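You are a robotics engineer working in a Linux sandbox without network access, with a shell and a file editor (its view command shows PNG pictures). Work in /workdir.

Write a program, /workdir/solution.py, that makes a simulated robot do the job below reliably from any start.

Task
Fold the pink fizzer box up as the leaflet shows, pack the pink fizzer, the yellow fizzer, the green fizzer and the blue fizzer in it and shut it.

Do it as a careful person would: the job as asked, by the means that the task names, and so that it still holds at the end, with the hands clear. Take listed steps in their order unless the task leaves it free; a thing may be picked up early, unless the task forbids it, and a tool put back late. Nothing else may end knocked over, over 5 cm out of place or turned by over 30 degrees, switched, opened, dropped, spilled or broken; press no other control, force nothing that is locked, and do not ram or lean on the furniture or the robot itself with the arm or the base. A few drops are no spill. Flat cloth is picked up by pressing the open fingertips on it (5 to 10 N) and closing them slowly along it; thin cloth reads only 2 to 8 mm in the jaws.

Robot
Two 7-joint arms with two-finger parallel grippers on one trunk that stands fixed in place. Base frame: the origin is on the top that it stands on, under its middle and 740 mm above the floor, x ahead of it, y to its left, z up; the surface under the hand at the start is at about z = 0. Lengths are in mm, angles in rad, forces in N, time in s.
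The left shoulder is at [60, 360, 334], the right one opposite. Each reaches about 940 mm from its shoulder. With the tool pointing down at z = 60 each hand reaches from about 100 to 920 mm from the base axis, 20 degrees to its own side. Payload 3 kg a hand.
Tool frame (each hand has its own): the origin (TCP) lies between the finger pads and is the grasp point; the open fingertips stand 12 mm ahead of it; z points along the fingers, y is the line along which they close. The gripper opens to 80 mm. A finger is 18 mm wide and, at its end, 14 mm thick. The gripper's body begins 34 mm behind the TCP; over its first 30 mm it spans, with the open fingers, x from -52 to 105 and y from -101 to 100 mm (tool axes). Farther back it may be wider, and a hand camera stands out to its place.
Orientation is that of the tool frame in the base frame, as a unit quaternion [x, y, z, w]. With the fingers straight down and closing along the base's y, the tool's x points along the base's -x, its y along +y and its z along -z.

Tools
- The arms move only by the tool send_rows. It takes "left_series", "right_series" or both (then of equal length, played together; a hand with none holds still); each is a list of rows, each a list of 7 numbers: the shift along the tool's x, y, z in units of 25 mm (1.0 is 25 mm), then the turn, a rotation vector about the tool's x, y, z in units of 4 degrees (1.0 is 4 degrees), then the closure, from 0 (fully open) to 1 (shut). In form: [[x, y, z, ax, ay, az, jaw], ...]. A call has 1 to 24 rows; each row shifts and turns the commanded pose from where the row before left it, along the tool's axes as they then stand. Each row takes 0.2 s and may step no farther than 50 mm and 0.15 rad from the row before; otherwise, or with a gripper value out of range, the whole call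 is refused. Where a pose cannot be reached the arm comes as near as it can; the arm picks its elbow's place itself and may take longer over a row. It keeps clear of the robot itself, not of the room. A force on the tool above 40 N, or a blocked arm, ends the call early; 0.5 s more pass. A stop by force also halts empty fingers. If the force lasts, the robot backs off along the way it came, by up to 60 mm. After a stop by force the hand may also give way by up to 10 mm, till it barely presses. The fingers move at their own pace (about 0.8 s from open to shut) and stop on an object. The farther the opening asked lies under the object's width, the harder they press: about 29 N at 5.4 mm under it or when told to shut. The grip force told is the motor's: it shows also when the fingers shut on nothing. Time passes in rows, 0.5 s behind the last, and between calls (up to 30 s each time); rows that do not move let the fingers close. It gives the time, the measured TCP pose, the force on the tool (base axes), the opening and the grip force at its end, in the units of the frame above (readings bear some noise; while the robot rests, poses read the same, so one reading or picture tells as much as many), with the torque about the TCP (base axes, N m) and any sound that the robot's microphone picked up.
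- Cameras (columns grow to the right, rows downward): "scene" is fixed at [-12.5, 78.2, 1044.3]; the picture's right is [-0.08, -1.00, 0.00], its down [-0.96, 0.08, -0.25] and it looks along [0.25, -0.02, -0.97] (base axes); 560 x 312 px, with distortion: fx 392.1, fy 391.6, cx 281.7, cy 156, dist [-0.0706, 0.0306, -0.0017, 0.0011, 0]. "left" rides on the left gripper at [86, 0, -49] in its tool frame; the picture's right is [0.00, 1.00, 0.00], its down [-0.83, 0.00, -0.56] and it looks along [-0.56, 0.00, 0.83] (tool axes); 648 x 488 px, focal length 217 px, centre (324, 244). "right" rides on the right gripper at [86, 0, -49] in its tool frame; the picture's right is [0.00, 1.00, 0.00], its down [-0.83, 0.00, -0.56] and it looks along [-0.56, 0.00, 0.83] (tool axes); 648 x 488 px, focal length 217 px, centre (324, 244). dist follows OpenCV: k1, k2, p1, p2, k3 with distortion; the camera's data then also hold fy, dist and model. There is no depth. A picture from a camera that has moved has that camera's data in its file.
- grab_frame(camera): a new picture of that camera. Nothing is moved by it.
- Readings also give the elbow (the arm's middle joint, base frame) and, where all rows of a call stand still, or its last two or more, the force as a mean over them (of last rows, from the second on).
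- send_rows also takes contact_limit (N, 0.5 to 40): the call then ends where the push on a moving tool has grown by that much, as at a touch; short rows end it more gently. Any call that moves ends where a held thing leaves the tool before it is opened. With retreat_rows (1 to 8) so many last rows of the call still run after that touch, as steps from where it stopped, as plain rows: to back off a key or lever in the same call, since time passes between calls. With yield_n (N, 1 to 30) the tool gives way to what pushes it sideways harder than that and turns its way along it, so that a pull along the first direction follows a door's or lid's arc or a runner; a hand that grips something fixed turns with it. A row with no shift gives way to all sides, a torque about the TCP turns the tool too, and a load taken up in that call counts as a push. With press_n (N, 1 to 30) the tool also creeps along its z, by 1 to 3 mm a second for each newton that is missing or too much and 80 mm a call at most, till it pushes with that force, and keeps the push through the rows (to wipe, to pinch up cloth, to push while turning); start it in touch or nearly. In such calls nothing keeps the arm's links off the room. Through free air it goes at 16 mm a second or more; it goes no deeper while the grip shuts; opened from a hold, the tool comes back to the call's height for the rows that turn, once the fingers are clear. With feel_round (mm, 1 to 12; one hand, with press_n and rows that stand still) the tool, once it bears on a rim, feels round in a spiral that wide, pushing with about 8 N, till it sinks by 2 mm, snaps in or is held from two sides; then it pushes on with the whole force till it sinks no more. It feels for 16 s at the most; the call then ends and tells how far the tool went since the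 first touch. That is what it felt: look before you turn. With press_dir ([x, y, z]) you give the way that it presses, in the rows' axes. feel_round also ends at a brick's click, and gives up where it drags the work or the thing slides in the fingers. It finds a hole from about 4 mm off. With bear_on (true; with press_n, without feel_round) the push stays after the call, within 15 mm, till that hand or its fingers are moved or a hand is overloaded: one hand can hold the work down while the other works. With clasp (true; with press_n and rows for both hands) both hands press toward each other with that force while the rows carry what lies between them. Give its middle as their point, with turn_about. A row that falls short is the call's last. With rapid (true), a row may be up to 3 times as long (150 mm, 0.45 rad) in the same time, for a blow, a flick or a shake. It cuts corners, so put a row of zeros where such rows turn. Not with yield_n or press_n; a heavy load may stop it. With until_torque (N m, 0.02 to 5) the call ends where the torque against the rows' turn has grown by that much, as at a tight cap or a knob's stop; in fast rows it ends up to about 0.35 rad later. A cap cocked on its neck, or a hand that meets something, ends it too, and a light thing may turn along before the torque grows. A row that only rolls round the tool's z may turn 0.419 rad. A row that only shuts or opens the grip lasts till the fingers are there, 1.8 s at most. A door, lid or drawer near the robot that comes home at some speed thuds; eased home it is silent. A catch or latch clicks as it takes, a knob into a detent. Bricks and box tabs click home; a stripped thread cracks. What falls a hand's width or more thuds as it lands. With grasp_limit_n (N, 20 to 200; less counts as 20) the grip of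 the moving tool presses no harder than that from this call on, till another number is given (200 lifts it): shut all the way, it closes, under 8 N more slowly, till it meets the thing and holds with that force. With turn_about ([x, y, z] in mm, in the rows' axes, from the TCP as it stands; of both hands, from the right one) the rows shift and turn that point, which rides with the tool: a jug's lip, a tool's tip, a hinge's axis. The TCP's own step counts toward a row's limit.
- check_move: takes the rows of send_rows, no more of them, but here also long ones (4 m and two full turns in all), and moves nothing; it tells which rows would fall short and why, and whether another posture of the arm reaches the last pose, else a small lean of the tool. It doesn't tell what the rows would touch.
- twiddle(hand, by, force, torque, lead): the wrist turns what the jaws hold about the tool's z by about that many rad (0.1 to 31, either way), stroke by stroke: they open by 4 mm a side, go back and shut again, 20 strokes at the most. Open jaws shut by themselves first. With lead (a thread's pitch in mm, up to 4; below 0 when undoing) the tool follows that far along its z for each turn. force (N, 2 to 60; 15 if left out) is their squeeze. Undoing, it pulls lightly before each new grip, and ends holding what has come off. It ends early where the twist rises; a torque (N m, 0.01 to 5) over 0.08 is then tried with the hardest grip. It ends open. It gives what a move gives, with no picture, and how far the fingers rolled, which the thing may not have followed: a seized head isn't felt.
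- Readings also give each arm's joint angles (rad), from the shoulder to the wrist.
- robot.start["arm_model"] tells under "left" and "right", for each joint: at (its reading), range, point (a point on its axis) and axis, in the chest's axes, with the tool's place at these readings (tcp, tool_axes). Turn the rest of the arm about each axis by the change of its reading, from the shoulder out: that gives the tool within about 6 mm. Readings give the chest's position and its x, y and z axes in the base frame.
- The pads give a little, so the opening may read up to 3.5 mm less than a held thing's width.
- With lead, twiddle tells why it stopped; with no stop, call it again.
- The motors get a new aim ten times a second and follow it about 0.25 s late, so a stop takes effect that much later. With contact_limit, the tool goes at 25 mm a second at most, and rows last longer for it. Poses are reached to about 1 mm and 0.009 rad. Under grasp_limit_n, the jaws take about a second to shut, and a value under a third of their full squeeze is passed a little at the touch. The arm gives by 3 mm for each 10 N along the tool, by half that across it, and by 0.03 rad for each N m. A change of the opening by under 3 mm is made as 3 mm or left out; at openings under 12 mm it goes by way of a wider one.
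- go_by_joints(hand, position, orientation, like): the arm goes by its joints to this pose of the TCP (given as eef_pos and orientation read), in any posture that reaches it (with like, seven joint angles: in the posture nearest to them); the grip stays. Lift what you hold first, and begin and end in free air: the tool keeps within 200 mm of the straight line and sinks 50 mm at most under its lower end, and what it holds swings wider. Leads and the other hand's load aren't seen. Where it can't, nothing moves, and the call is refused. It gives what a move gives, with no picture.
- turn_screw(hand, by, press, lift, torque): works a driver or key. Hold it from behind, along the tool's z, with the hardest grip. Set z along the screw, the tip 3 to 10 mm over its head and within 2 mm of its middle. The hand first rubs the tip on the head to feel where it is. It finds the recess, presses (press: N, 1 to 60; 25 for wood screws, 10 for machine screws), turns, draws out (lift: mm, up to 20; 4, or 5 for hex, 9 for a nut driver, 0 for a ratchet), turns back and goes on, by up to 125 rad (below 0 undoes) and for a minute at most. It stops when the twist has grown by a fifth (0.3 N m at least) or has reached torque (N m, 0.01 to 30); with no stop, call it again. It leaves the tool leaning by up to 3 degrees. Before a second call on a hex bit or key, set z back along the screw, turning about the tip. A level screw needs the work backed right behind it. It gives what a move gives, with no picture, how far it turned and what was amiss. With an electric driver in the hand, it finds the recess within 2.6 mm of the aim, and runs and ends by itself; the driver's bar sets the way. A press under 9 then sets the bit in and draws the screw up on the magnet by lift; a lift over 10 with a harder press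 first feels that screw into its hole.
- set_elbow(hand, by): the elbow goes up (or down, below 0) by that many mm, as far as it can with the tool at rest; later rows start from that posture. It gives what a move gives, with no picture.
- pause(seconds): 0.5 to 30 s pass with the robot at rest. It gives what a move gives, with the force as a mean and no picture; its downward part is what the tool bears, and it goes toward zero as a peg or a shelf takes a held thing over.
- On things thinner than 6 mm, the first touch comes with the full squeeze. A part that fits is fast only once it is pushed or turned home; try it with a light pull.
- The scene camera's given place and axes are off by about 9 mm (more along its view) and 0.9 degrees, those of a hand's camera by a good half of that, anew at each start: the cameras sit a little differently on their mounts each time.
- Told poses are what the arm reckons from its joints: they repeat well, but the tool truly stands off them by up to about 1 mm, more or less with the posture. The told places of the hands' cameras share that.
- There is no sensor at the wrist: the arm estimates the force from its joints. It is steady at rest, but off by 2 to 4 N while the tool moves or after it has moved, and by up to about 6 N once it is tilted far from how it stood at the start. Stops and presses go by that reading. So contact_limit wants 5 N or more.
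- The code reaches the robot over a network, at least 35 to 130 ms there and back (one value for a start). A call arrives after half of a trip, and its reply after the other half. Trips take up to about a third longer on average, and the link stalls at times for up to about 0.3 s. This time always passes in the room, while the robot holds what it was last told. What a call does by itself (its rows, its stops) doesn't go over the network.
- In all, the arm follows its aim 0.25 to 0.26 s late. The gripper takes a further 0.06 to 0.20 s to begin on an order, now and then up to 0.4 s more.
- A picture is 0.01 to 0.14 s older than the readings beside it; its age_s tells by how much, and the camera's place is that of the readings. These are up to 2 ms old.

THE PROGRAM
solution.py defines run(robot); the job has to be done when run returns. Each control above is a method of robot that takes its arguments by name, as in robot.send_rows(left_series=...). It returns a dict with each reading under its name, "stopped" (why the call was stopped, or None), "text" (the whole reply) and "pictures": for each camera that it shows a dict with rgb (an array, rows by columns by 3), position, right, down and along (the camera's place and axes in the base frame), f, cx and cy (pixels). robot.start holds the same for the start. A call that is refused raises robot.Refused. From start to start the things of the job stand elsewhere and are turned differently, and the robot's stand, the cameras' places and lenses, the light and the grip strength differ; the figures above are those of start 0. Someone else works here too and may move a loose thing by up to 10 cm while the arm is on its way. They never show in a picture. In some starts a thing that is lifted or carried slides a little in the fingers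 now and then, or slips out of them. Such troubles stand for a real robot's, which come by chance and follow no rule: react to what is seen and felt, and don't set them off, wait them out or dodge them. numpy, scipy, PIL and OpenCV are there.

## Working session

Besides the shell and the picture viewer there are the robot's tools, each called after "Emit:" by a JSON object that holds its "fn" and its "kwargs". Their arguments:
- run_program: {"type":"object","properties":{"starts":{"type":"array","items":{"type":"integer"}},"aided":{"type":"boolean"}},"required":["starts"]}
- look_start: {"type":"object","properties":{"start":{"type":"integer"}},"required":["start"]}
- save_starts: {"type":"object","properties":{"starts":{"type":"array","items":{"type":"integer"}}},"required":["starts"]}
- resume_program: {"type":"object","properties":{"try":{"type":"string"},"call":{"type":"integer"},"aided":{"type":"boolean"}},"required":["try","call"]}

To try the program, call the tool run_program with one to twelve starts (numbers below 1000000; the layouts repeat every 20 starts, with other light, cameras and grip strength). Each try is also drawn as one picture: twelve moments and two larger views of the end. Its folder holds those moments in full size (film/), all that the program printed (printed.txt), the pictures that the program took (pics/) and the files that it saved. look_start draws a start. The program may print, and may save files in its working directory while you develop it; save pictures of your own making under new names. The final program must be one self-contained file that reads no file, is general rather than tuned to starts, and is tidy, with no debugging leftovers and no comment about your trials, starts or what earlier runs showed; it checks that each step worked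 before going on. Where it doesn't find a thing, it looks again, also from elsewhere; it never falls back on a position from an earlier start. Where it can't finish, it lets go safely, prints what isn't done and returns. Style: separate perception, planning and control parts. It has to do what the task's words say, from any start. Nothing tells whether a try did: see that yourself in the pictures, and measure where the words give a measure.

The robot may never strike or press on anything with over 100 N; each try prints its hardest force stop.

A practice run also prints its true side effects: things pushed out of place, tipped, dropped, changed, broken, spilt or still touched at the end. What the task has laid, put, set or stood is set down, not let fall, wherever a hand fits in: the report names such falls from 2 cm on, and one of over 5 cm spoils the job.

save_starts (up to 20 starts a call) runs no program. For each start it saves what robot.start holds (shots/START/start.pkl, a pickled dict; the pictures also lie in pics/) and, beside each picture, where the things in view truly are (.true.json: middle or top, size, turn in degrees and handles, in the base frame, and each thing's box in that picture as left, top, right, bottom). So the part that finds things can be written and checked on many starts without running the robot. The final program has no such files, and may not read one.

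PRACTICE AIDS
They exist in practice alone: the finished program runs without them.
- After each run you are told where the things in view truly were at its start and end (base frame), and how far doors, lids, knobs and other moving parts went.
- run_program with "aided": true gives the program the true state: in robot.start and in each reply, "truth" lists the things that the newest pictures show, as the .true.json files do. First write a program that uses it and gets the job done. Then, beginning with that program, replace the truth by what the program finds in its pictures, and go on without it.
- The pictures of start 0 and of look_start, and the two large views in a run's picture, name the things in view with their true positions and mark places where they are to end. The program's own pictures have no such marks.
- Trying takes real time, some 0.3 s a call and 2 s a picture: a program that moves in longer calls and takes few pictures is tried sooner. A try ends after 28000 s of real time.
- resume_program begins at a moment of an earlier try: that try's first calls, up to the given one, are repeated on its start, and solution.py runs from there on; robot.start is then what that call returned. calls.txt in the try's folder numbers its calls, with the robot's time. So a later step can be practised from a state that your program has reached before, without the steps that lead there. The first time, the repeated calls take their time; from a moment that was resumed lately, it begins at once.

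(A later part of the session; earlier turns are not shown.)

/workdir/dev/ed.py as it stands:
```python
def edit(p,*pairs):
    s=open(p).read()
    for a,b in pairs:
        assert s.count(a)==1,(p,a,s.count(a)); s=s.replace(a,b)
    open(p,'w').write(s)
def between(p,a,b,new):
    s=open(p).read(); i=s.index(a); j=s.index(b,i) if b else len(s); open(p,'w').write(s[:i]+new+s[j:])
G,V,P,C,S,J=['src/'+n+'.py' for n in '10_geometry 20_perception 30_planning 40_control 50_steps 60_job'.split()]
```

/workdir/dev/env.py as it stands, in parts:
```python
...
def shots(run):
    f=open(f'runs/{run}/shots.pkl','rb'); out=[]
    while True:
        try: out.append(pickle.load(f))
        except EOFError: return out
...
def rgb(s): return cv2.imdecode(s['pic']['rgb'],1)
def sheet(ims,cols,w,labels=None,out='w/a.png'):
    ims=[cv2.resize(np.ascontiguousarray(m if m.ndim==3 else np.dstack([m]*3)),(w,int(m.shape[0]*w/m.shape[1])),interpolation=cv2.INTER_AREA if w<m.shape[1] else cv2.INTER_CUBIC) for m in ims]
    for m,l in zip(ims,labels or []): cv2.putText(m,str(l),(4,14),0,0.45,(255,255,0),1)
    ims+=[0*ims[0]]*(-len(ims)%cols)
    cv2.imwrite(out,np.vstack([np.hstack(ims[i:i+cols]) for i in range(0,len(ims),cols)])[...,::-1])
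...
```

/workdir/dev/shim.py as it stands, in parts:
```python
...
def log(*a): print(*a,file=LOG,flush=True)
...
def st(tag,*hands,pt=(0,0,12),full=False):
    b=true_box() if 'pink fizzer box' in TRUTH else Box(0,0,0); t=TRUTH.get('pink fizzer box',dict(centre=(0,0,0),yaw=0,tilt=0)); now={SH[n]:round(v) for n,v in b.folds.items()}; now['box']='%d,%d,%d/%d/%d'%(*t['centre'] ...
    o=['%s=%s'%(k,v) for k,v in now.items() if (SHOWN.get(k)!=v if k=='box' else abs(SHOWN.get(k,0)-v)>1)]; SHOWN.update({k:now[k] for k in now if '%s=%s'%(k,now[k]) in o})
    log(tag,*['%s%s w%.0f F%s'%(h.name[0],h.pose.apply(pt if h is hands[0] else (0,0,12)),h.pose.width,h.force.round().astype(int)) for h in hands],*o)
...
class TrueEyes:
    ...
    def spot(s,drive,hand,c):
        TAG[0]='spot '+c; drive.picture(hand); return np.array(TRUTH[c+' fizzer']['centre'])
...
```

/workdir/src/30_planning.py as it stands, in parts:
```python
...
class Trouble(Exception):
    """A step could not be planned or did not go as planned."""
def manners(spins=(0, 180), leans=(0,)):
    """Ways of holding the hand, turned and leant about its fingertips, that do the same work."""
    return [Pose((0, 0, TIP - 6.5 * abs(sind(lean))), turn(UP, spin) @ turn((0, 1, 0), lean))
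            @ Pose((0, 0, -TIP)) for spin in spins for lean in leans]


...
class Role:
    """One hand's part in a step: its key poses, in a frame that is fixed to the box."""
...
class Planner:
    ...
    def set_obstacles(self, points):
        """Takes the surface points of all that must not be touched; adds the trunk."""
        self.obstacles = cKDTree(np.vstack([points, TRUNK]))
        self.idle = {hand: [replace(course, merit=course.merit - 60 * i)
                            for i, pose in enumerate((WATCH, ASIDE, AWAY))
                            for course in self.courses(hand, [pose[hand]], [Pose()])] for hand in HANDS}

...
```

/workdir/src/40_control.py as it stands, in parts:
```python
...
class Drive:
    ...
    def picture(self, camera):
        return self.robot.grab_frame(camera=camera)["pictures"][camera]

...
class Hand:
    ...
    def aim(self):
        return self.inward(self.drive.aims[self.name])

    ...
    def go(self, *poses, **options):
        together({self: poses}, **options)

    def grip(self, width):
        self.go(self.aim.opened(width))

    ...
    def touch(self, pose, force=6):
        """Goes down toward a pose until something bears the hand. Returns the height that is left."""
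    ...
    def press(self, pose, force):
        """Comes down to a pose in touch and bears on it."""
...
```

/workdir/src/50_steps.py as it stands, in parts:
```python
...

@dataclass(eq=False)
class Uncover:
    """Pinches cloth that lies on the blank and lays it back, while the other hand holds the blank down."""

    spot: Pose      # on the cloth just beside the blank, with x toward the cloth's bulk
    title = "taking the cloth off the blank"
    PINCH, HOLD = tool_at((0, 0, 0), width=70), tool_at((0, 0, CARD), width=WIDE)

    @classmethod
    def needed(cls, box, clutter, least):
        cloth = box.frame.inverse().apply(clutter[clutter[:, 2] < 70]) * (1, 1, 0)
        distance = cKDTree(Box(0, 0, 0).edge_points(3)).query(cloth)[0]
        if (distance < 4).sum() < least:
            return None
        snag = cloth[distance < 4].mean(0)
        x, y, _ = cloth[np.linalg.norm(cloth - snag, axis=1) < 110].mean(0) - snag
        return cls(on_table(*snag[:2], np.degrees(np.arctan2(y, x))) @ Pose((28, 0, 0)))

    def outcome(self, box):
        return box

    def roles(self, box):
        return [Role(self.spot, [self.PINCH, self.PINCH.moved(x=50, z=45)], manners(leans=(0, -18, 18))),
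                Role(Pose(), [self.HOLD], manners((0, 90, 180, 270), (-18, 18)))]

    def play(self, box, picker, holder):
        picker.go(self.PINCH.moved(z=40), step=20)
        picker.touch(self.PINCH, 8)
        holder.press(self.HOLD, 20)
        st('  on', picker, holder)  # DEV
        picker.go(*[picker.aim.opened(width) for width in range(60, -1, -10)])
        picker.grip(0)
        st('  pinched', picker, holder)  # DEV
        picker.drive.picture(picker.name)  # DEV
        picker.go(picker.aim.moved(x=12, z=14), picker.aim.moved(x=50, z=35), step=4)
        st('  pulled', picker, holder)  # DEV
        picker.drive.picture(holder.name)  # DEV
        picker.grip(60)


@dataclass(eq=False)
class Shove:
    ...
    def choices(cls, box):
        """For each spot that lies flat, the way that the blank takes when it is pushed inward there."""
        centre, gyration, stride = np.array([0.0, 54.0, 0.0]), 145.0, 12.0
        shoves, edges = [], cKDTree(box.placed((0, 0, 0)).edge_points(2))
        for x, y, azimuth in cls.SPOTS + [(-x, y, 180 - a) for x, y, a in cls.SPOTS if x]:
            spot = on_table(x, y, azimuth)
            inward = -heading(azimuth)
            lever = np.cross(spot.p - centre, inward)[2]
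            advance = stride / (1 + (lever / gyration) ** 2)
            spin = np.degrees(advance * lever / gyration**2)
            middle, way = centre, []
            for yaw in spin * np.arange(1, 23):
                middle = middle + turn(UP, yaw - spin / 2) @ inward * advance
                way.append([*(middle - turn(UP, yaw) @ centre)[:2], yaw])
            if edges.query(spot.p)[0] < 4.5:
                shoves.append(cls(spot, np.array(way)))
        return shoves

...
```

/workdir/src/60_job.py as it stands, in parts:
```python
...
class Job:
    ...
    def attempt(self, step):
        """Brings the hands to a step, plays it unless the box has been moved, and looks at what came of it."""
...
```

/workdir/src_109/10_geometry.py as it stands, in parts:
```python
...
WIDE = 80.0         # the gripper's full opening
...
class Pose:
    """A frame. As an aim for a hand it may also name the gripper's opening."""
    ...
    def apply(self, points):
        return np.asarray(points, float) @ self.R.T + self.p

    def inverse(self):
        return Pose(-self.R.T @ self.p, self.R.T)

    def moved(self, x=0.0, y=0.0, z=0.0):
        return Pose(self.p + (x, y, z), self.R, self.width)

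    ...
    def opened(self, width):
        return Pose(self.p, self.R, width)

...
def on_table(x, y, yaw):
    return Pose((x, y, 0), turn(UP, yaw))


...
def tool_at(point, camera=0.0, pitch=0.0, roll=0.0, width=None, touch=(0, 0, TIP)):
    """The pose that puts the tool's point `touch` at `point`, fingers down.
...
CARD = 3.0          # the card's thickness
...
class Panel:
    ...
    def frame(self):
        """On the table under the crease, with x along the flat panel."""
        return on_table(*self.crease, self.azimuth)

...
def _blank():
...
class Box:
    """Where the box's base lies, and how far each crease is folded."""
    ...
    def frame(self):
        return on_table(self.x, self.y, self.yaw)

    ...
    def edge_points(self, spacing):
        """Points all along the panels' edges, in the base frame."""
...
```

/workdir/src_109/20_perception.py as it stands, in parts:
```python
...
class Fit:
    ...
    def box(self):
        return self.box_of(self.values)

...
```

View /workdir/w/a.png

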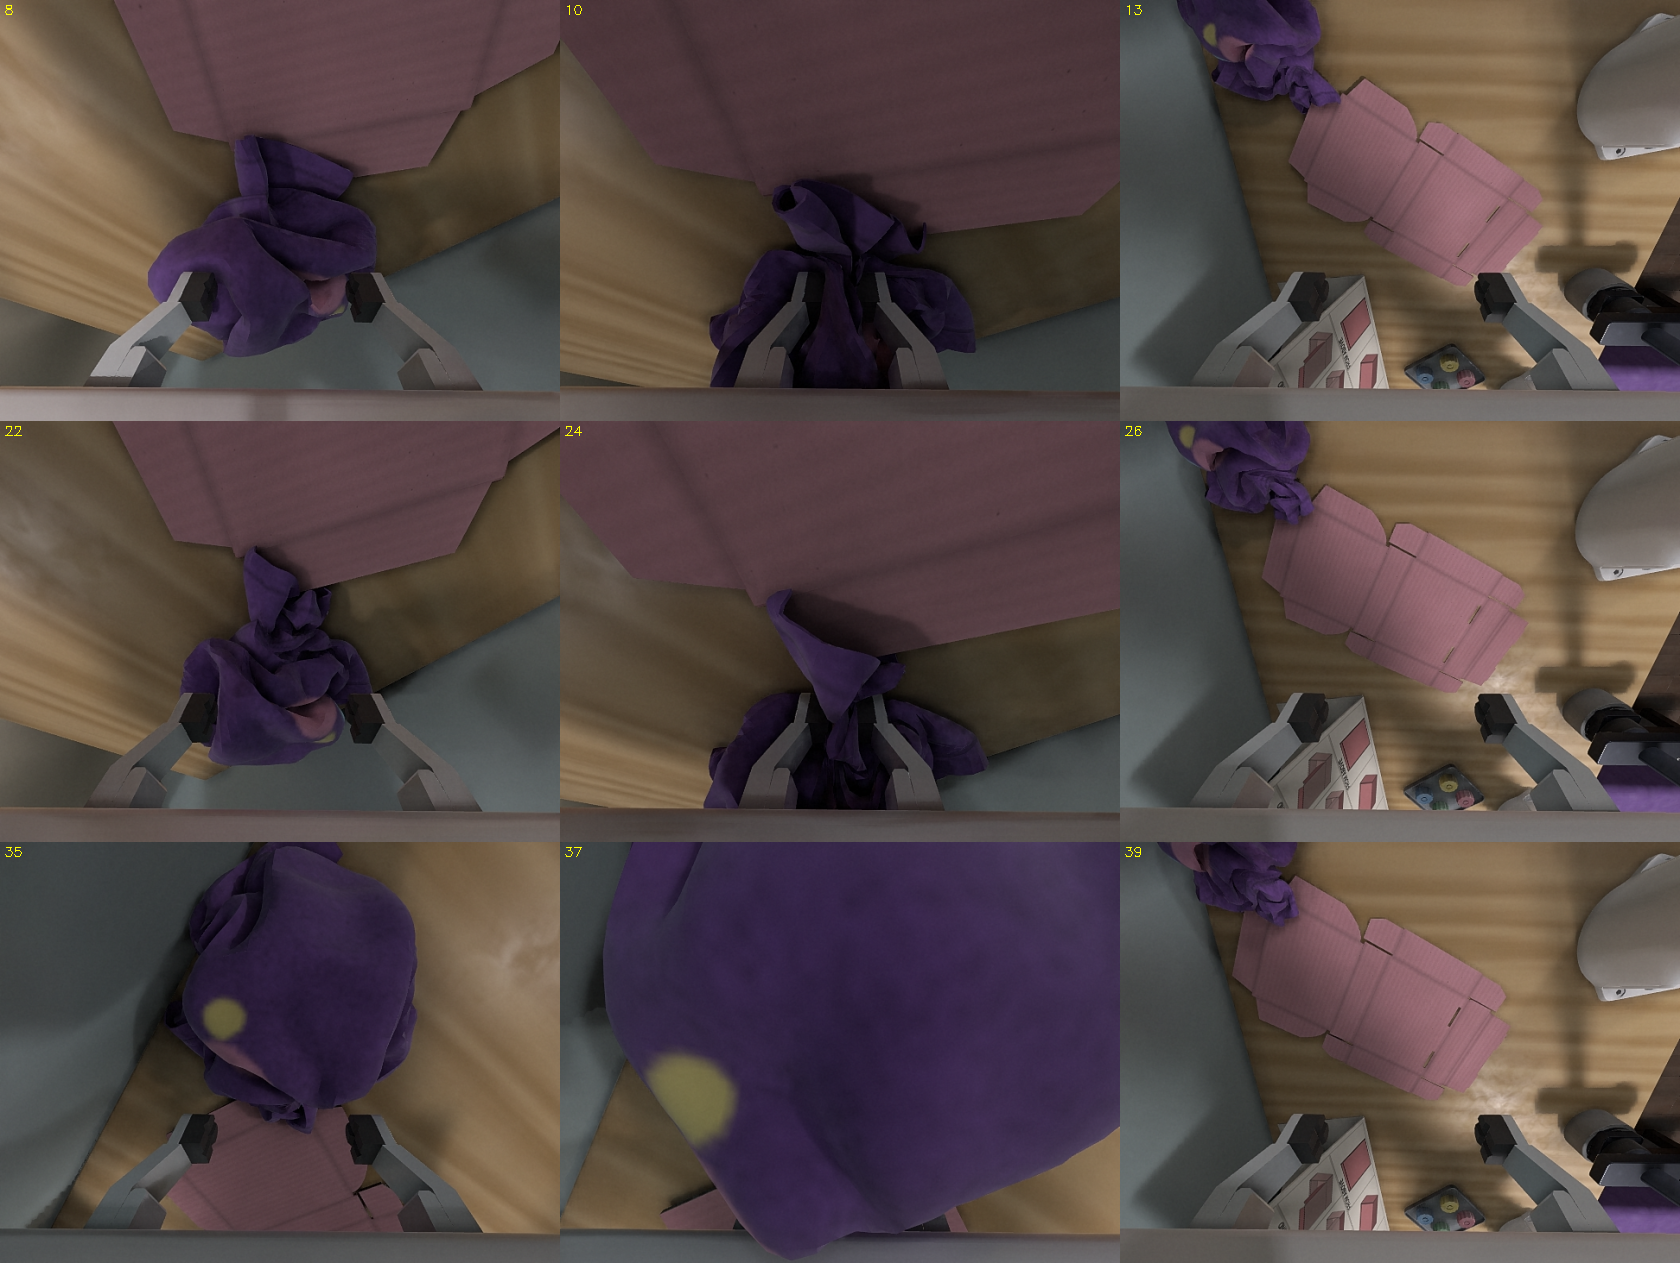

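```bash
cd /workdir; grep -E "^==|^seen" runs/109_start98/log.txt | cut -c1-110 | head -70; cat > dev/t.py <<'E'
from env import *
S=shots('109_start98')
I=[i for i,s in enumerate(S) if s['hand']=='right' and s['tag']=='look']
I=I[:24]
sheet([rgb(S[i])[:330,40:600] for i in I],6,320,I)
E
python3 dev/t.py
```

```text
seen n=17 1.00 (308,-161,235) | err [ 0.6  0.2 -0.5]
== shoving the blank to where the arms have room [-25.8 -53.6  -4.2] rc la
seen n=31 0.99 (282,-110,231) | err [ 1.   0.3 -0.6]
== shoving the blank to where the arms have room [ 31.7  -7.3 -25.8] ra la
seen n=45 0.98 (231,-167,216) | err [-0.1 -0.4  0. ]
== shoving the blank to where the arms have room [18.8 -1.5 -9.4] ra la
seen n=59 0.99 (202,-198,213) | err [-0.3  0.4 -0.4]
== shoving the blank to where the arms have room [-115.2   36.9  -35.6] lc ra
seen n=74 0.99 (335,-142,187) | err [-0.2 -0.4 -0.3]
== shoving the blank to where the arms have room [ -6.4  41.7 -11. ] ra la
seen n=88 0.99 (358,-192,182) | err [ 0.2 -0.5  0.1]
== shoving the blank to where the arms have room [51.8 -2.4 -5.3] ra la
seen n=102 0.99 (283,-195,195) | err [ 0.2 -0.  -0.1]
== shoving the blank to where the arms have room [18.8 -1.5 -9.4] rc la
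seen n=116 0.99 (246,-212,192) | err [-0.6  0.2 -0. ]
== shoving the blank to where the arms have room [-56.6   8.2 -16.6] la ra
seen n=131 0.99 (313,-204,181) | err [ 0.1  0.2 -0.4]
== folding the left side up  rc lc
seen n=157 0.99 (307,-209,181) Ls=21 | err [-0.  -0.4  0.1]
== folding the right side up  la rc
seen n=179 0.99 (305,-212,184) Rs=9 Ls=18 | err [-0.  -0.  -0.3]
== folding the right side up  la+ rc
seen n=197 0.99 (313,-213,183) Rs=81 | err [-0.3 -0.3 -0.4]
== folding the left side up  rc la
seen n=215 0.99 (314,-211,182) Ls=85 | err [-0.1 -0.2 -0.1]
== turning the right front ear in  la ra+
seen n=232 0.98 (336,-235,179) RFe=39 | err [-0.3 -0.9 -0.3]
== turning the right front ear in  lc ra+
seen n=246 0.98 (308,-248,186) bw=4 Rs=77 | err [-0.  -1.3  0.1]
== turning the right front ear in  lc ra+
seen n=260 0.97 (278,-426,213) Ls=82 | err [-1.9  0.3 -0.1]
== dragging the box to where the arms have room [-192. -192.  -32.] la ra
seen n=269 0.60 (285,-461,213) fw=35 wt=3 iw=6 RFe=35 Ls=70 | err [-2.8  5.5 -6.3] fw+34 iw+5 Ls-12
seen n=273 0.91 (286,-469,219) fw=0 iw=-4 bw=0 Rs=81 RBe=3 Ls=82 | err [-1.5 -2.1 -0.7]
== turning the left front ear in  la ra+
seen n=290 0.69 (542,264,192) iw=-1 Rs=78 Rw=16 Ls=18 | err [ 168.4 -152.9  -47.8] Rw+16 Ls-63
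seen n=294 0.95 (375,-700,245) Rs=81 RBe=0 Rw=0 Ls=82 | err [-2.1 -1.3 -0.1]
```

View /workdir/w/a.png

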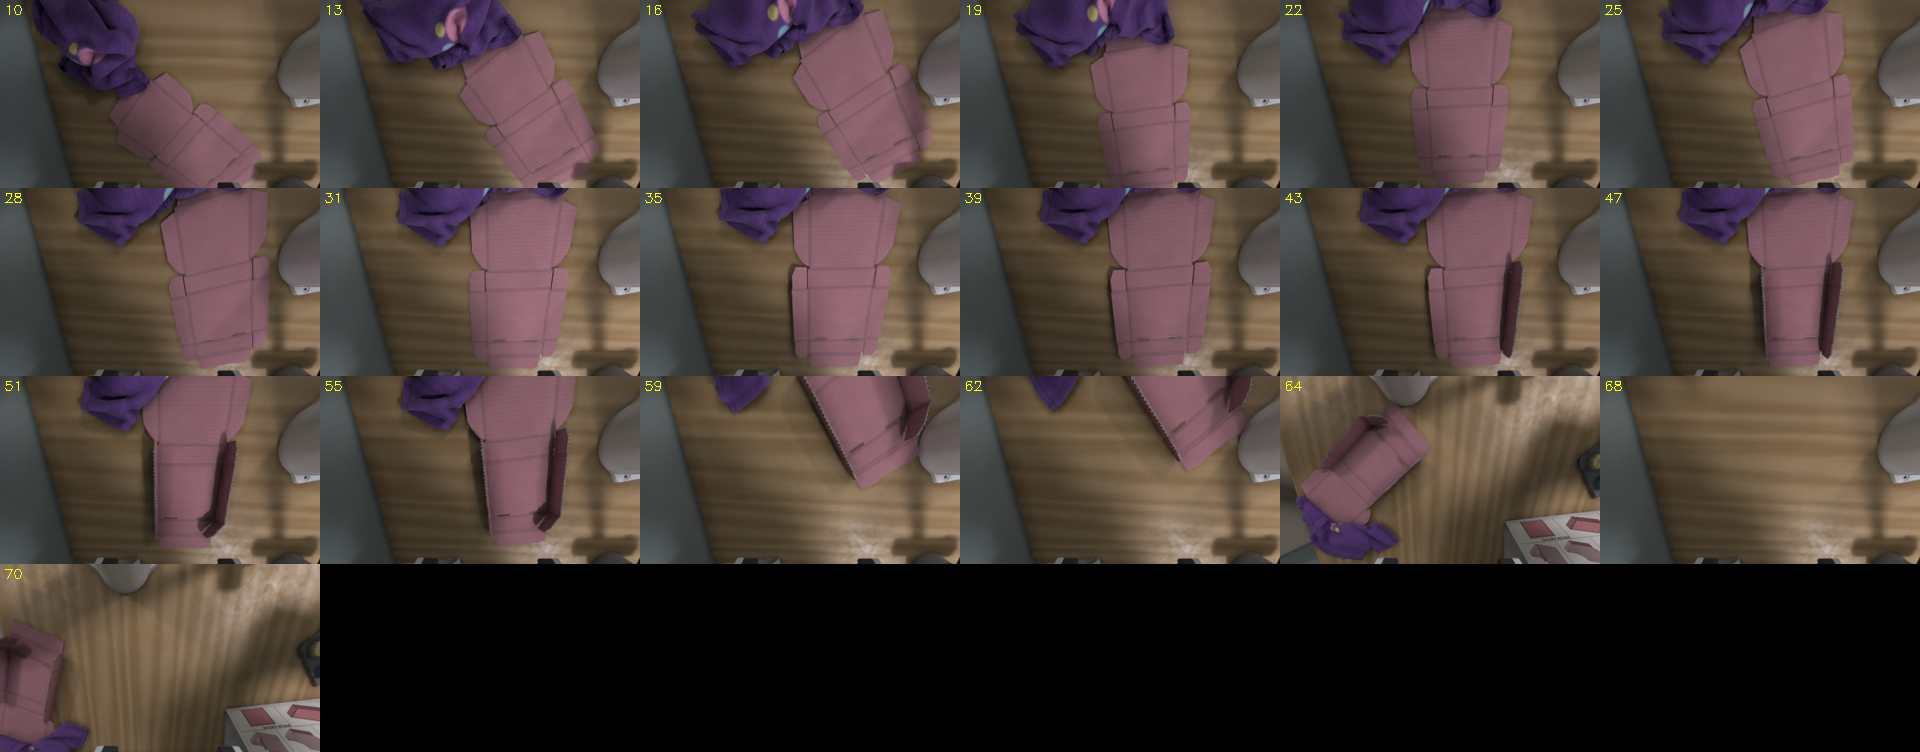

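```bash
cd /workdir; cat > dev/f3.py <<'E'
MOST_MOVES=0
def roles(self, box):
    return [Role(self.spot, [self.PINCH, self.PINCH.moved(x=50, z=45)], manners(leans=(0, -18, 18))),
            Role(Pose((-20,135,0)), [self.HOLD], manners((0, 90, 180, 270), (-22, 22)))]
def play(self, box, picker, holder):
    log('spot', self.spot.p, self.spot.R[:,0])
    picker.go(self.PINCH.moved(z=40), step=20)
    picker.touch(self.PINCH, 8)
    holder.press(self.HOLD, 26)
    picker.go(*[picker.aim.opened(width) for width in range(60, -1, -10)])
    picker.grip(0)
    a=picker.aim; B=self.spot.R.T
    def to(x,y,z,tag):
        try: picker.go(a.moved(*B@np.array([x,y,z],float)), step=3, contact_limit=18)
        except Halted:
            st('  halted',picker,holder); holder.press(self.HOLD,26)
        st('  '+tag, picker, holder); picker.drive.picture(picker.name)
    to(0,0,5,'up')
    to(35,-10,5,'side')
    to(65,-35,5,'side2')
    to(90,-45,5,'side3')
    to(115,-50,5,'side4')
    to(10,-30,15,'back')
    to(0,-40,50,'high')
    to(0,-40,75,'high2')
    to(0,-40,100,'high3')
    to(0,20,20,'end')
    picker.grip(60)
Uncover.roles,Uncover.play=roles,play
def uncover(self):
    step, obstacles = Uncover.needed(self.eyes.box, self.eyes.fixed, 15), self.eyes.obstacles
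    cloth = np.linalg.norm(obstacles - self.eyes.box.frame.apply(step.spot.p), axis=1) < 170
    self.planner.set_obstacles(obstacles[~cloth])
    self.attempt(step); raise Trouble('x')
Job.uncover=uncover
E
sh dev/mk f3
```

```text
(no output)
```

Emit:
{"fn": "run_program", "kwargs": {"starts": [18], "aided": true}}

```text
start 18: the program ran to its end; ended at 98 s after 59 calls; force stops 0; side effects: none; picture: runs/112_start18/film.png
truly, at the start (base frame, mm): pink fizzer box middle [308.0, -162.0, 2.0], turned -124.0 degrees; pink fizzer middle [233.0, 285.0, 13.0], turned -51.0 degrees; yellow fizzer middle [281.0, 226.0, 13.0], turned -51.0 degrees; green fizzer middle [292.0, 333.0, 13.0], turned -51.0 degrees; blue fizzer middle [340.0, 273.0, 13.0], turned -51.0 degrees; fizzer box leaflet middle [550.0, 192.0, 133.0], turned -83.0 degrees; pink fizzer box left back ear middle [445.0, -130.0, 2.0], turned to 0.0 degrees (shut 90.0, open 0.0); pink fizzer box left side middle [366.0, -76.0, 2.0], turned to 0.0 degrees (shut 90.0, open 0.0); pink fizzer box left lid wing middle [517.0, -191.0, 3.0], turned to -0.0 degrees (shut 90.0, open 0.0); fizzer tray middle [286.0, 279.0, 6.0], turned -51.0 degrees; pink fizzer box left front ear middle [285.0, -22.0, 2.0], turned to 0.0 degrees (shut 90.0, open 0.0); pink fizzer box back wall middle [388.0, -216.0, 2.0], turned to 0.3 degrees (shut 90.0, open 0.0); pink fizzer box lid middle [462.0, -266.0, 3.0], turned to 0.6 degrees (shut 90.0, open 0.0); pink fizzer box lid flap middle [533.0, -315.0, 4.0], turned to 0.0 degrees (shut 90.0, open 0.0)
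truly, at the end (base frame, mm): pink fizzer box middle [309.0, -163.0, 2.0], turned -124.0 degrees; pink fizzer middle [233.0, 285.0, 13.0], turned -51.0 degrees; pink fizzer box inside top [310.0, -164.0, 3.0], turned -124.0 degrees; yellow fizzer middle [281.0, 226.0, 13.0], turned -51.0 degrees; green fizzer middle [292.0, 333.0, 13.0], turned -51.0 degrees; blue fizzer middle [340.0, 273.0, 13.0], turned -51.0 degrees; pink fizzer box back wall middle [388.0, -217.0, 2.0], turned to -0.1 degrees (shut 90.0, open 0.0); fizzer box leaflet middle [550.0, 192.0, 133.0], turned -83.0 degrees; pink fizzer box lid middle [463.0, -268.0, 2.0], turned to 0.1 degrees (shut 90.0, open 0.0); pink fizzer box left back ear middle [445.0, -132.0, 2.0], turned to 0.0 degrees (shut 90.0, open 0.0); pink fizzer box right back ear middle [330.0, -302.0, 2.0], turned to 0.0 degrees (shut 90.0, open 0.0); pink fizzer box left lid wing middle [518.0, -193.0, 2.0], turned to 0.3 degrees (shut 90.0, open 0.0); pink fizzer box right lid wing middle [413.0, -347.0, 2.0], turned to 0.1 degrees (shut 90.0, open 0.0); pink fizzer box left side middle [367.0, -78.0, 2.0], turned to 0.0 degrees (shut 90.0, open 0.0); pink fizzer box right side middle [251.0, -248.0, 2.0], turned to -0.0 degrees (shut 90.0, open 0.0); fizzer tray middle [286.0, 279.0, 6.0], turned -51.0 degrees
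truly, parts that move: pink fizzer box left back ear turns from 90 (shut) to 0 (open) degrees: 0 at the start, 0 to 0 on the way, 0 at the end; pink fizzer box left side turns from 90 (shut) to 0 (open) degrees: 0 at the start, 0 to 0 on the way, 0 at the end; pink fizzer box left lid wing turns from 90 (shut) to 0 (open) degrees: -0 at the start, -0 to 0.3 on the way, 0.3 at the end; pink fizzer box left front ear turns from 90 (shut) to 0 (open) degrees: 0 at the start, 0 to 0 on the way, 0 at the end; pink fizzer box back wall turns from 90 (shut) to 0 (open) degrees: 0.3 at the start, -0.2 to 0.5 on the way, -0.1 at the end; pink fizzer box lid turns from 90 (shut) to 0 (open) degrees: 0.6 at the start, 0.1 to 1.3 on the way, 0.1 at the end; pink fizzer box lid flap turns from 90 (shut) to 0 (open) degrees: 0 at the start, -3.1 to 0.7 on the way, 0.2 at the end; pink fizzer box right lid wing turns from 90 (shut) to 0 (open) degrees: -0 at the start, -0 to 0.1 on the way, 0.1 at the end
Stopped, because x. Not done: the sides are not folded up; the ears are not turned in; the front wall is not latched; the lid's wings and flap are not folded; the fizzers are not all packed; the lid is not shut.
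```

```bash
cd /workdir; cat runs/112_start18/log.txt | cut -c1-170| head -40; cat > dev/t.py <<'E'
from env import *
S=shots('112_start18')
I=[i for i,s in enumerate(S) if s['hand']=='right' and s['tag']!='survey'][:12]
sheet([rgb(S[i]) for i in I],4,420,I)
E
python3 dev/t.py
```

```text
seen n=17 1.00 (308,-161,235) | err [ 0.8  0.5 -0.4]
== taking the cloth off the blank  rc lb-
   gap 44 l m0.81 room inf r m0.57 room 78
   stayed [0.1 0.8 0.3] 0.96
spot [ 50.  307.2   0. ] [0.2 1.  0. ]
   HALT n=24 stopped in row 19 (right hand): the force on the tool changed by as much as was asked; the commanded [ 0  1 -2] [0 0 5]
  up r[ 0.6 -1.2 13.5] w14 F[ 2 -4  3] l[-0.   1.9  4. ] w80 F[-5 -6 21] box=309,-164,2/-123/0
  side r[ -4.2 -35.9  14.3] w14 F[0 2 3] l[-0.  2.  4.] w80 F[-5 -6 21]
  side2 r[-23.6 -69.2  14.5] w14 F[1 2 2] l[0.1 2.1 4. ] w80 F[-5 -5 20]
   resync left [ 1.2 -2.7 12.3] [-0.7  3.  19.2] 0.6
  side3 r[-29.7 -96.   14.2] w14 F[2 1 3] l[1.6 2.6 4. ] w80 F[-2 -2 19] box=310,-163,2/-124/0
  side4 r[ -31.1 -120.6   14.2] w14 F[-1  1  4] l[1.6 2.6 4. ] w80 F[-2 -3 20]
  back r[-27.5 -12.5  23.7] w13 F[ 1 -1  0] l[1.6 2.6 4. ] w80 F[-2 -2 19] box=310,-164,2/-124/0
  high r[-39.4  -5.7  58.8] w13 F[2 0 0] l[1.6 2.6 4. ] w80 F[-2 -2 19]
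  high2 r[-39.1  -5.6  84.2] w13 F[0 1 0] l[1.6 2.6 4. ] w80 F[-2 -3 20]
  high3 r[-39.   -5.5 109.7] w13 F[ 1 -1  0] l[1.7 2.7 4. ] w80 F[-2 -3 20]
  end r[18.2  4.5 28. ] w13 F[0 0 1] l[1.7 2.8 4. ] w80 F[-2 -3 19]
   resync left [-1.7  4.3 -6.1] [ 0.7  2.1 -1.6] 0.6
seen n=58 0.99 (309,-162,235) | err [ 0.5  0.2 -0.5]
GIVE UP x
```

View /workdir/w/a.png

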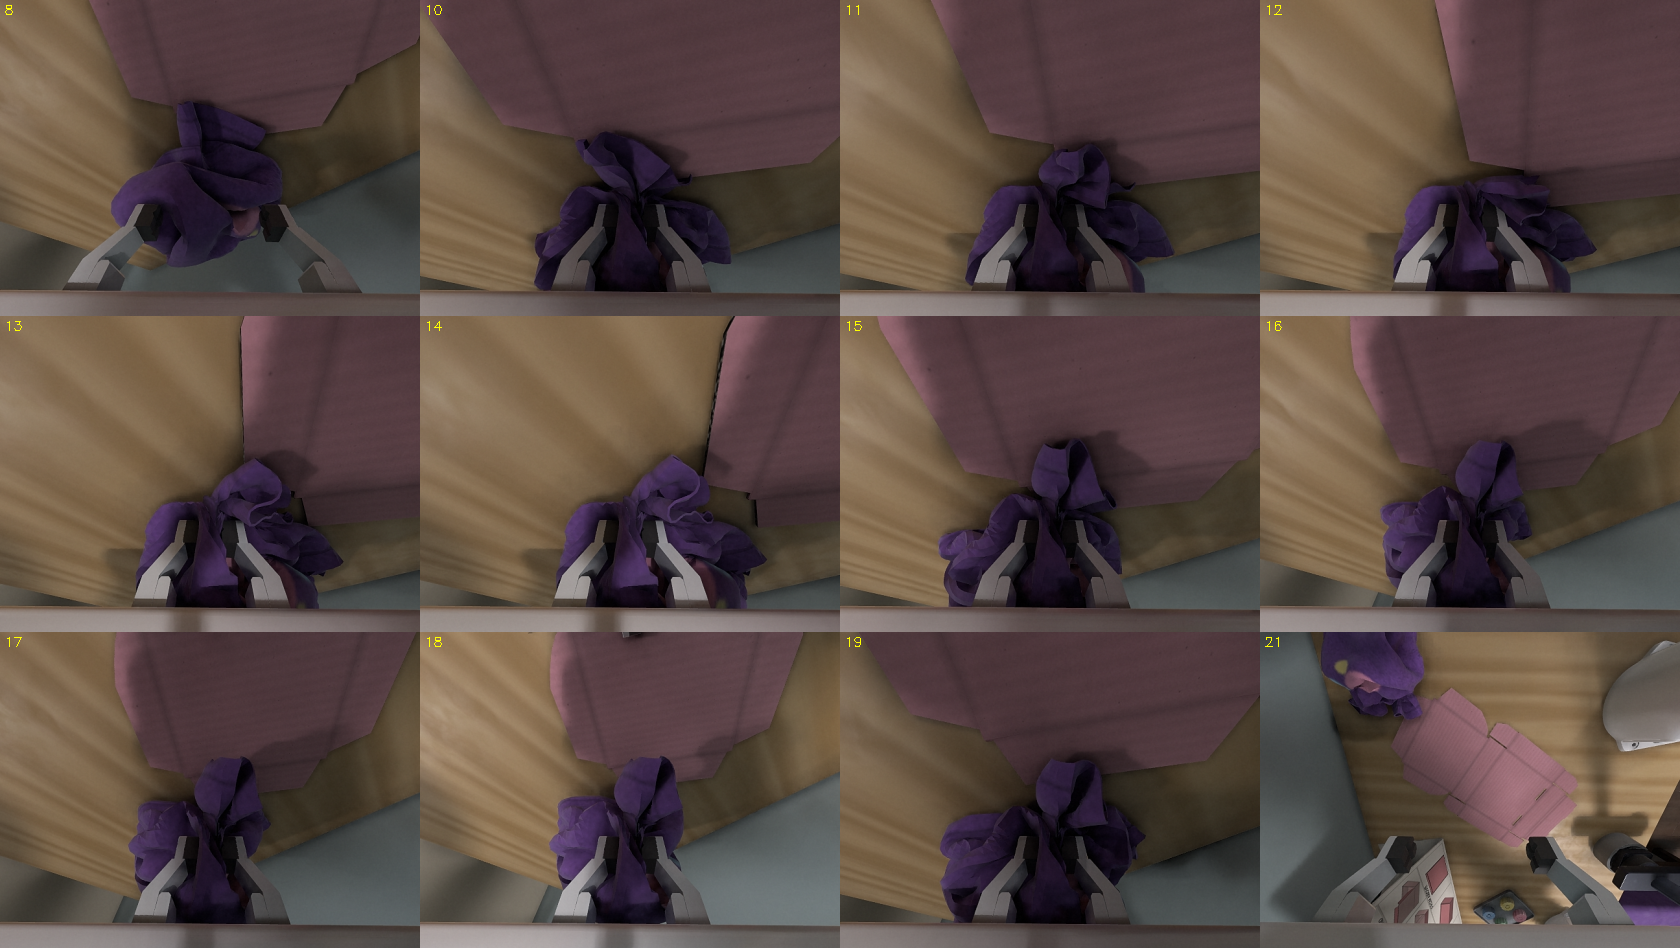

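```bash
cd /workdir; cat > dev/t.py <<'E'
exec(open('dev/ed.py').read())
s=open(S).read()
a=s.index('@dataclass(eq=False)\nclass Uncover'); b=s.index('@dataclass(eq=False)\nclass Shove')
new='''@dataclass(eq=False)
class Uncover:
    """Takes cloth off the blank, while the other hand holds the blank down.

    Cloth may be hooked over the card. So it is first drawn along the edge, past the nearer corner.
    """

    spot: Pose      # on the cloth just beside the blank, with x square to the blank's edge
    title = "taking the cloth off the blank"
    PINCH, HOLD = tool_at((0, 0, 0), width=70), tool_at((0, 0, CARD), width=WIDE)
    WAY = np.array([(0, 0, 5), (-10, 35, 5), (-35, 65, 5), (-50, 115, 5), (10, 80, 30), (42, 0, 30), (42, 0, 12)])

    @classmethod
    def needed(cls, box, clutter, least):
        """The step, if at least so many of the clutter's points lie on the blank's edge."""
        cloth = box.frame.inverse().apply(clutter[clutter[:, 2] < 70]) * (1, 1, 0)
        on_edge = cKDTree(Box(0, 0, 0).edge_points(3)).query(cloth)[0] < 4
        if on_edge.sum() < least:
            return None
        snag = cloth[on_edge].mean(0)
        x, y, _ = cloth[np.linalg.norm(cloth - snag, axis=1) < 110].mean(0) - snag
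        return cls(on_table(*snag[:2], 90 * round(np.degrees(np.arctan2(y, x)) / 90)) @ Pose((28, 0, 0)))

    @property
    def way(self):
        return self.WAY * (1, -np.sign(self.spot.inverse().apply(BLANK_MIDDLE)[1]), 1)

    def outcome(self, box):
        return box

    def roles(self, box):
        return [Role(self.spot, [self.PINCH.moved(*shift) for shift in self.way[::3]], manners(leans=(0, -18, 18))),
                Role(Pose(0.4 * self.spot.p - self.spot.R @ self.way[1] * (1, 1, 0)), [self.HOLD],
                     manners((0, 90, 180, 270), (-20, 20)))]

    def play(self, box, picker, holder):
        picker.go(self.PINCH.moved(z=40), step=20)
        picker.touch(self.PINCH, 8)
        holder.press(self.HOLD, 24)
        picker.go(*[picker.aim.opened(width) for width in range(60, -1, -10)])
        picker.grip(0)
        st('  pinched', picker, holder)  # DEV
        picker.go(*[picker.aim.moved(*shift) for shift in self.way], step=5, contact_limit=18)
        st('  pulled', picker, holder)  # DEV
        picker.grip(60)


'''
open(S,'w').write(s[:a]+new+s[b:])
edit(S,("centre, gyration, stride = np.array([0.0, 54.0, 0.0]), 145.0, 12.0","centre, gyration, stride = BLANK_MIDDLE, 145.0, 12.0"))
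E
python3 dev/t.py; sed -n 200,360p src/10_geometry.py
```

```text
        upper, fore = np.hypot(self.ELBOW, (self.UPPER, self.FORE))
        kinks = np.arctan2(self.ELBOW, (self.UPPER, self.FORE))

        def between(a, b, axis):
            return np.arctan2((np.cross(a, b) * axis).sum(1), (a * b).sum(1))

        found = []
        with np.errstate(invalid="ignore"):
            q4 = kinks.sum() + np.arccos((span**2 - upper**2 - fore**2) / (2 * upper * fore))
            bend = q4 - np.arctan2(self.ELBOW + fore * np.sin(q4 - kinks[1]),
                                   self.UPPER + fore * np.cos(q4 - kinks[1]))
            along, across = ray @ tool, -(ray * aside).sum(1)
            for wrist_sign, shoulder_sign in itertools.product((1, -1), repeat=2):
                q6 = np.arctan2(across, along) + wrist_sign * np.arccos(
                    np.cos(bend) / np.hypot(along, across))
                q6 = (q6 + 1.5) % (2 * np.pi) - 1.5
                axis5 = np.outer(np.cos(q6), tool) - np.sin(q6)[:, None] * aside
                axis4 = np.cross(ray, axis5) / np.sin(bend)[:, None]
                axis3 = (np.cos(q4)[:, None] * axis5
                         - np.sin(q4)[:, None] * np.cross(axis4, axis5))
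                q2 = shoulder_sign * np.arccos(axis3[:, 2])
                q1 = np.arctan2(shoulder_sign * axis3[:, 1], shoulder_sign * axis3[:, 0])
                axis2 = np.c_[-np.sin(q1), np.cos(q1), 0 * q1]
                found.append(np.c_[q1, q2, between(axis2, axis4, axis3), q4,
                                   between(axis4, axis6, axis5), q6, q7] * self.signs)
            found = np.vstack(found)
            return found[self.margin(found) > 0]


def ring(centre, radius, step=20):
    return np.array([centre + radius * heading(azimuth) for azimuth in range(0, 360, step)])


# Surface points of the camera mast (its foot, its bar and its pole) and of the arms' columns.
TRUNK = np.vstack([ring((0, 0, z), 46) for z in (0, 20, 40)]
                  + [list(itertools.product(range(-120, 81, 10), (-23, 0, 23), (88, 105)))]
                  + [ring((15 - 0.2 * z, 0, z), 20) for z in range(105, 700, 20)]
                  + [ring((x, 360 * side, z), radius) for side in (1, -1) for x, z, radius in
                     [(36, 0, 94)] + [(60, z, 72 if z < 90 else 93) for z in range(0, 220, 30)]])

CARD = 3.0          # the card's thickness
HEIGHT = 46.0       # the folded box's height
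COLOURS = ("pink", "yellow", "green", "blue")
FIZZER_RADIUS, FIZZER_HEIGHT = 22.0, 17.0
LEAFLET = 420.0, 193.0, 265.0


@dataclass(frozen=True)
class Panel:
    """A panel of the flat blank: x runs across it, y from the base toward the lid."""

    parent: str
    crease: tuple       # a point of the crease that joins it to its parent
    azimuth: float      # the way in which it reaches out from that crease
    outline: np.ndarray

    @property
    def frame(self):
        """On the table under the crease, with x along the flat panel."""
        return on_table(*self.crease, self.azimuth)

    @property
    def length(self):
        return ((self.outline - self.crease) @ heading(self.azimuth)[:2]).max()


def _blank():
    def across(half):
        return np.array(half + [(-x, y) for x, y in half[::-1]], float)

    panels = {
        "base": Panel("", (0, 0), 0, across([(81.5, -74), (81.5, 74)])),
        "front wall": Panel("base", (0, -74), -90, across([(82, -117), (82, -74)])),
        "wall top": Panel("front wall", (0, -117), -90, across([(79, -124), (79, -117)])),
        "inner wall": Panel("wall top", (0, -124), -90, across([(78, -167), (78, -124)])),
        "back wall": Panel("base", (0, 74), 90, across([(82, 74), (82, 117)])),
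        "lid": Panel("back wall", (0, 117), 90, across([(77, 117), (77, 255)])),
        "lid flap": Panel("lid", (0, 255), 90, across([(73.5, 255), (61, 291)])),
    }
    for word, sign in (("right", 1), ("left", -1)):
        side, outward = f"{word} side", 90 - 90 * sign
        for name, parent, crease, azimuth, outline in (
            ("side", "base", (81.5, 0), outward,
             [(81.5, -71), (125, -71), (125, 71), (81.5, 71)]),
            ("front ear", side, (103, -70.7), -90,
             [(84, -128), (114, -128), (123, -109), (123, -70.7), (84, -70.7)]),
            ("back ear", side, (103, 70.7), 90,
             [(84, 70.7), (123, 70.7), (123, 102), (114, 121), (84, 121)]),
            ("lid wing", "lid", (77, 198), outward,
             [(77, 120), (96, 133), (112.5, 160), (112.5, 237), (77, 250)]),
        ):
            panels[f"{word} {name}"] = Panel(parent, (sign * crease[0], crease[1]), azimuth,
                                             (np.array(outline, float) * (sign, 1))[::sign])
    return panels


BLANK = _blank()
CREASES = tuple(name for name, panel in BLANK.items() if panel.parent)


@dataclass(frozen=True)
class Box:
    """Where the box's base lies, and how far each crease is folded."""

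    x: float
    y: float
    yaw: float
    folds: dict = field(default_factory=lambda: dict.fromkeys(CREASES, 0.0))

    @property
    def frame(self):
        return on_table(self.x, self.y, self.yaw)

    @property
    def place(self):
        return np.array([self.x, self.y, self.yaw])

    @property
    def curl(self):
        """How far the strip beyond the front wall is bent on the whole."""
        return self.folds["wall top"] + 0.86 * self.folds["inner wall"]

    def placed(self, place):
        return Box(*place, self.folds)

    def slid(self, shift):
        """The box after a shift (x, y, yaw) in its own frame."""
        return self.placed((*self.frame.apply((*shift[:2], 0))[:2], self.yaw + shift[2]))

    def folded(self, folds):
        return replace(self, folds={**self.folds, **folds})

    def holds(self, point):
        return bool((abs(self.frame.inverse().apply(point)[:2]) < BLANK["base"].outline.max(0)).all())

    def placements(self):
        """For each panel, the map from the flat blank to the base frame."""
        placed = {"base": self.frame}
        for name in CREASES:
            panel = BLANK[name]
            pivot = np.array([*panel.crease, CARD / 2])
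            R = turn(heading(panel.azimuth - 90), self.folds[name])
            placed[name] = placed[panel.parent] @ Pose(pivot - R @ pivot, R)
        return placed

    def edge_points(self, spacing):
        """Points all along the panels' edges, in the base frame."""
        points = []
        for name, placement in self.placements().items():
            corners = np.pad(BLANK[name].outline, ((0, 0), (0, 1)), constant_values=CARD / 2)
            for a, b in zip(corners, np.roll(corners, -1, 0)):
                count = int(np.linalg.norm(b - a) / spacing) + 1
                points.append(placement.apply(np.linspace(a, b, count, endpoint=False)))
        return np.vstack(points)
```

```bash
cd /workdir; cat > dev/t.py <<'E'
exec(open('dev/ed.py').read())
edit(G,("BLANK = _blank()\n","BLANK = _blank()\nBLANK_MIDDLE = np.array([0.0, 54.0, 0.0])\n"))
E
python3 dev/t.py; sh dev/mk f2
```

```text
(no output)
```

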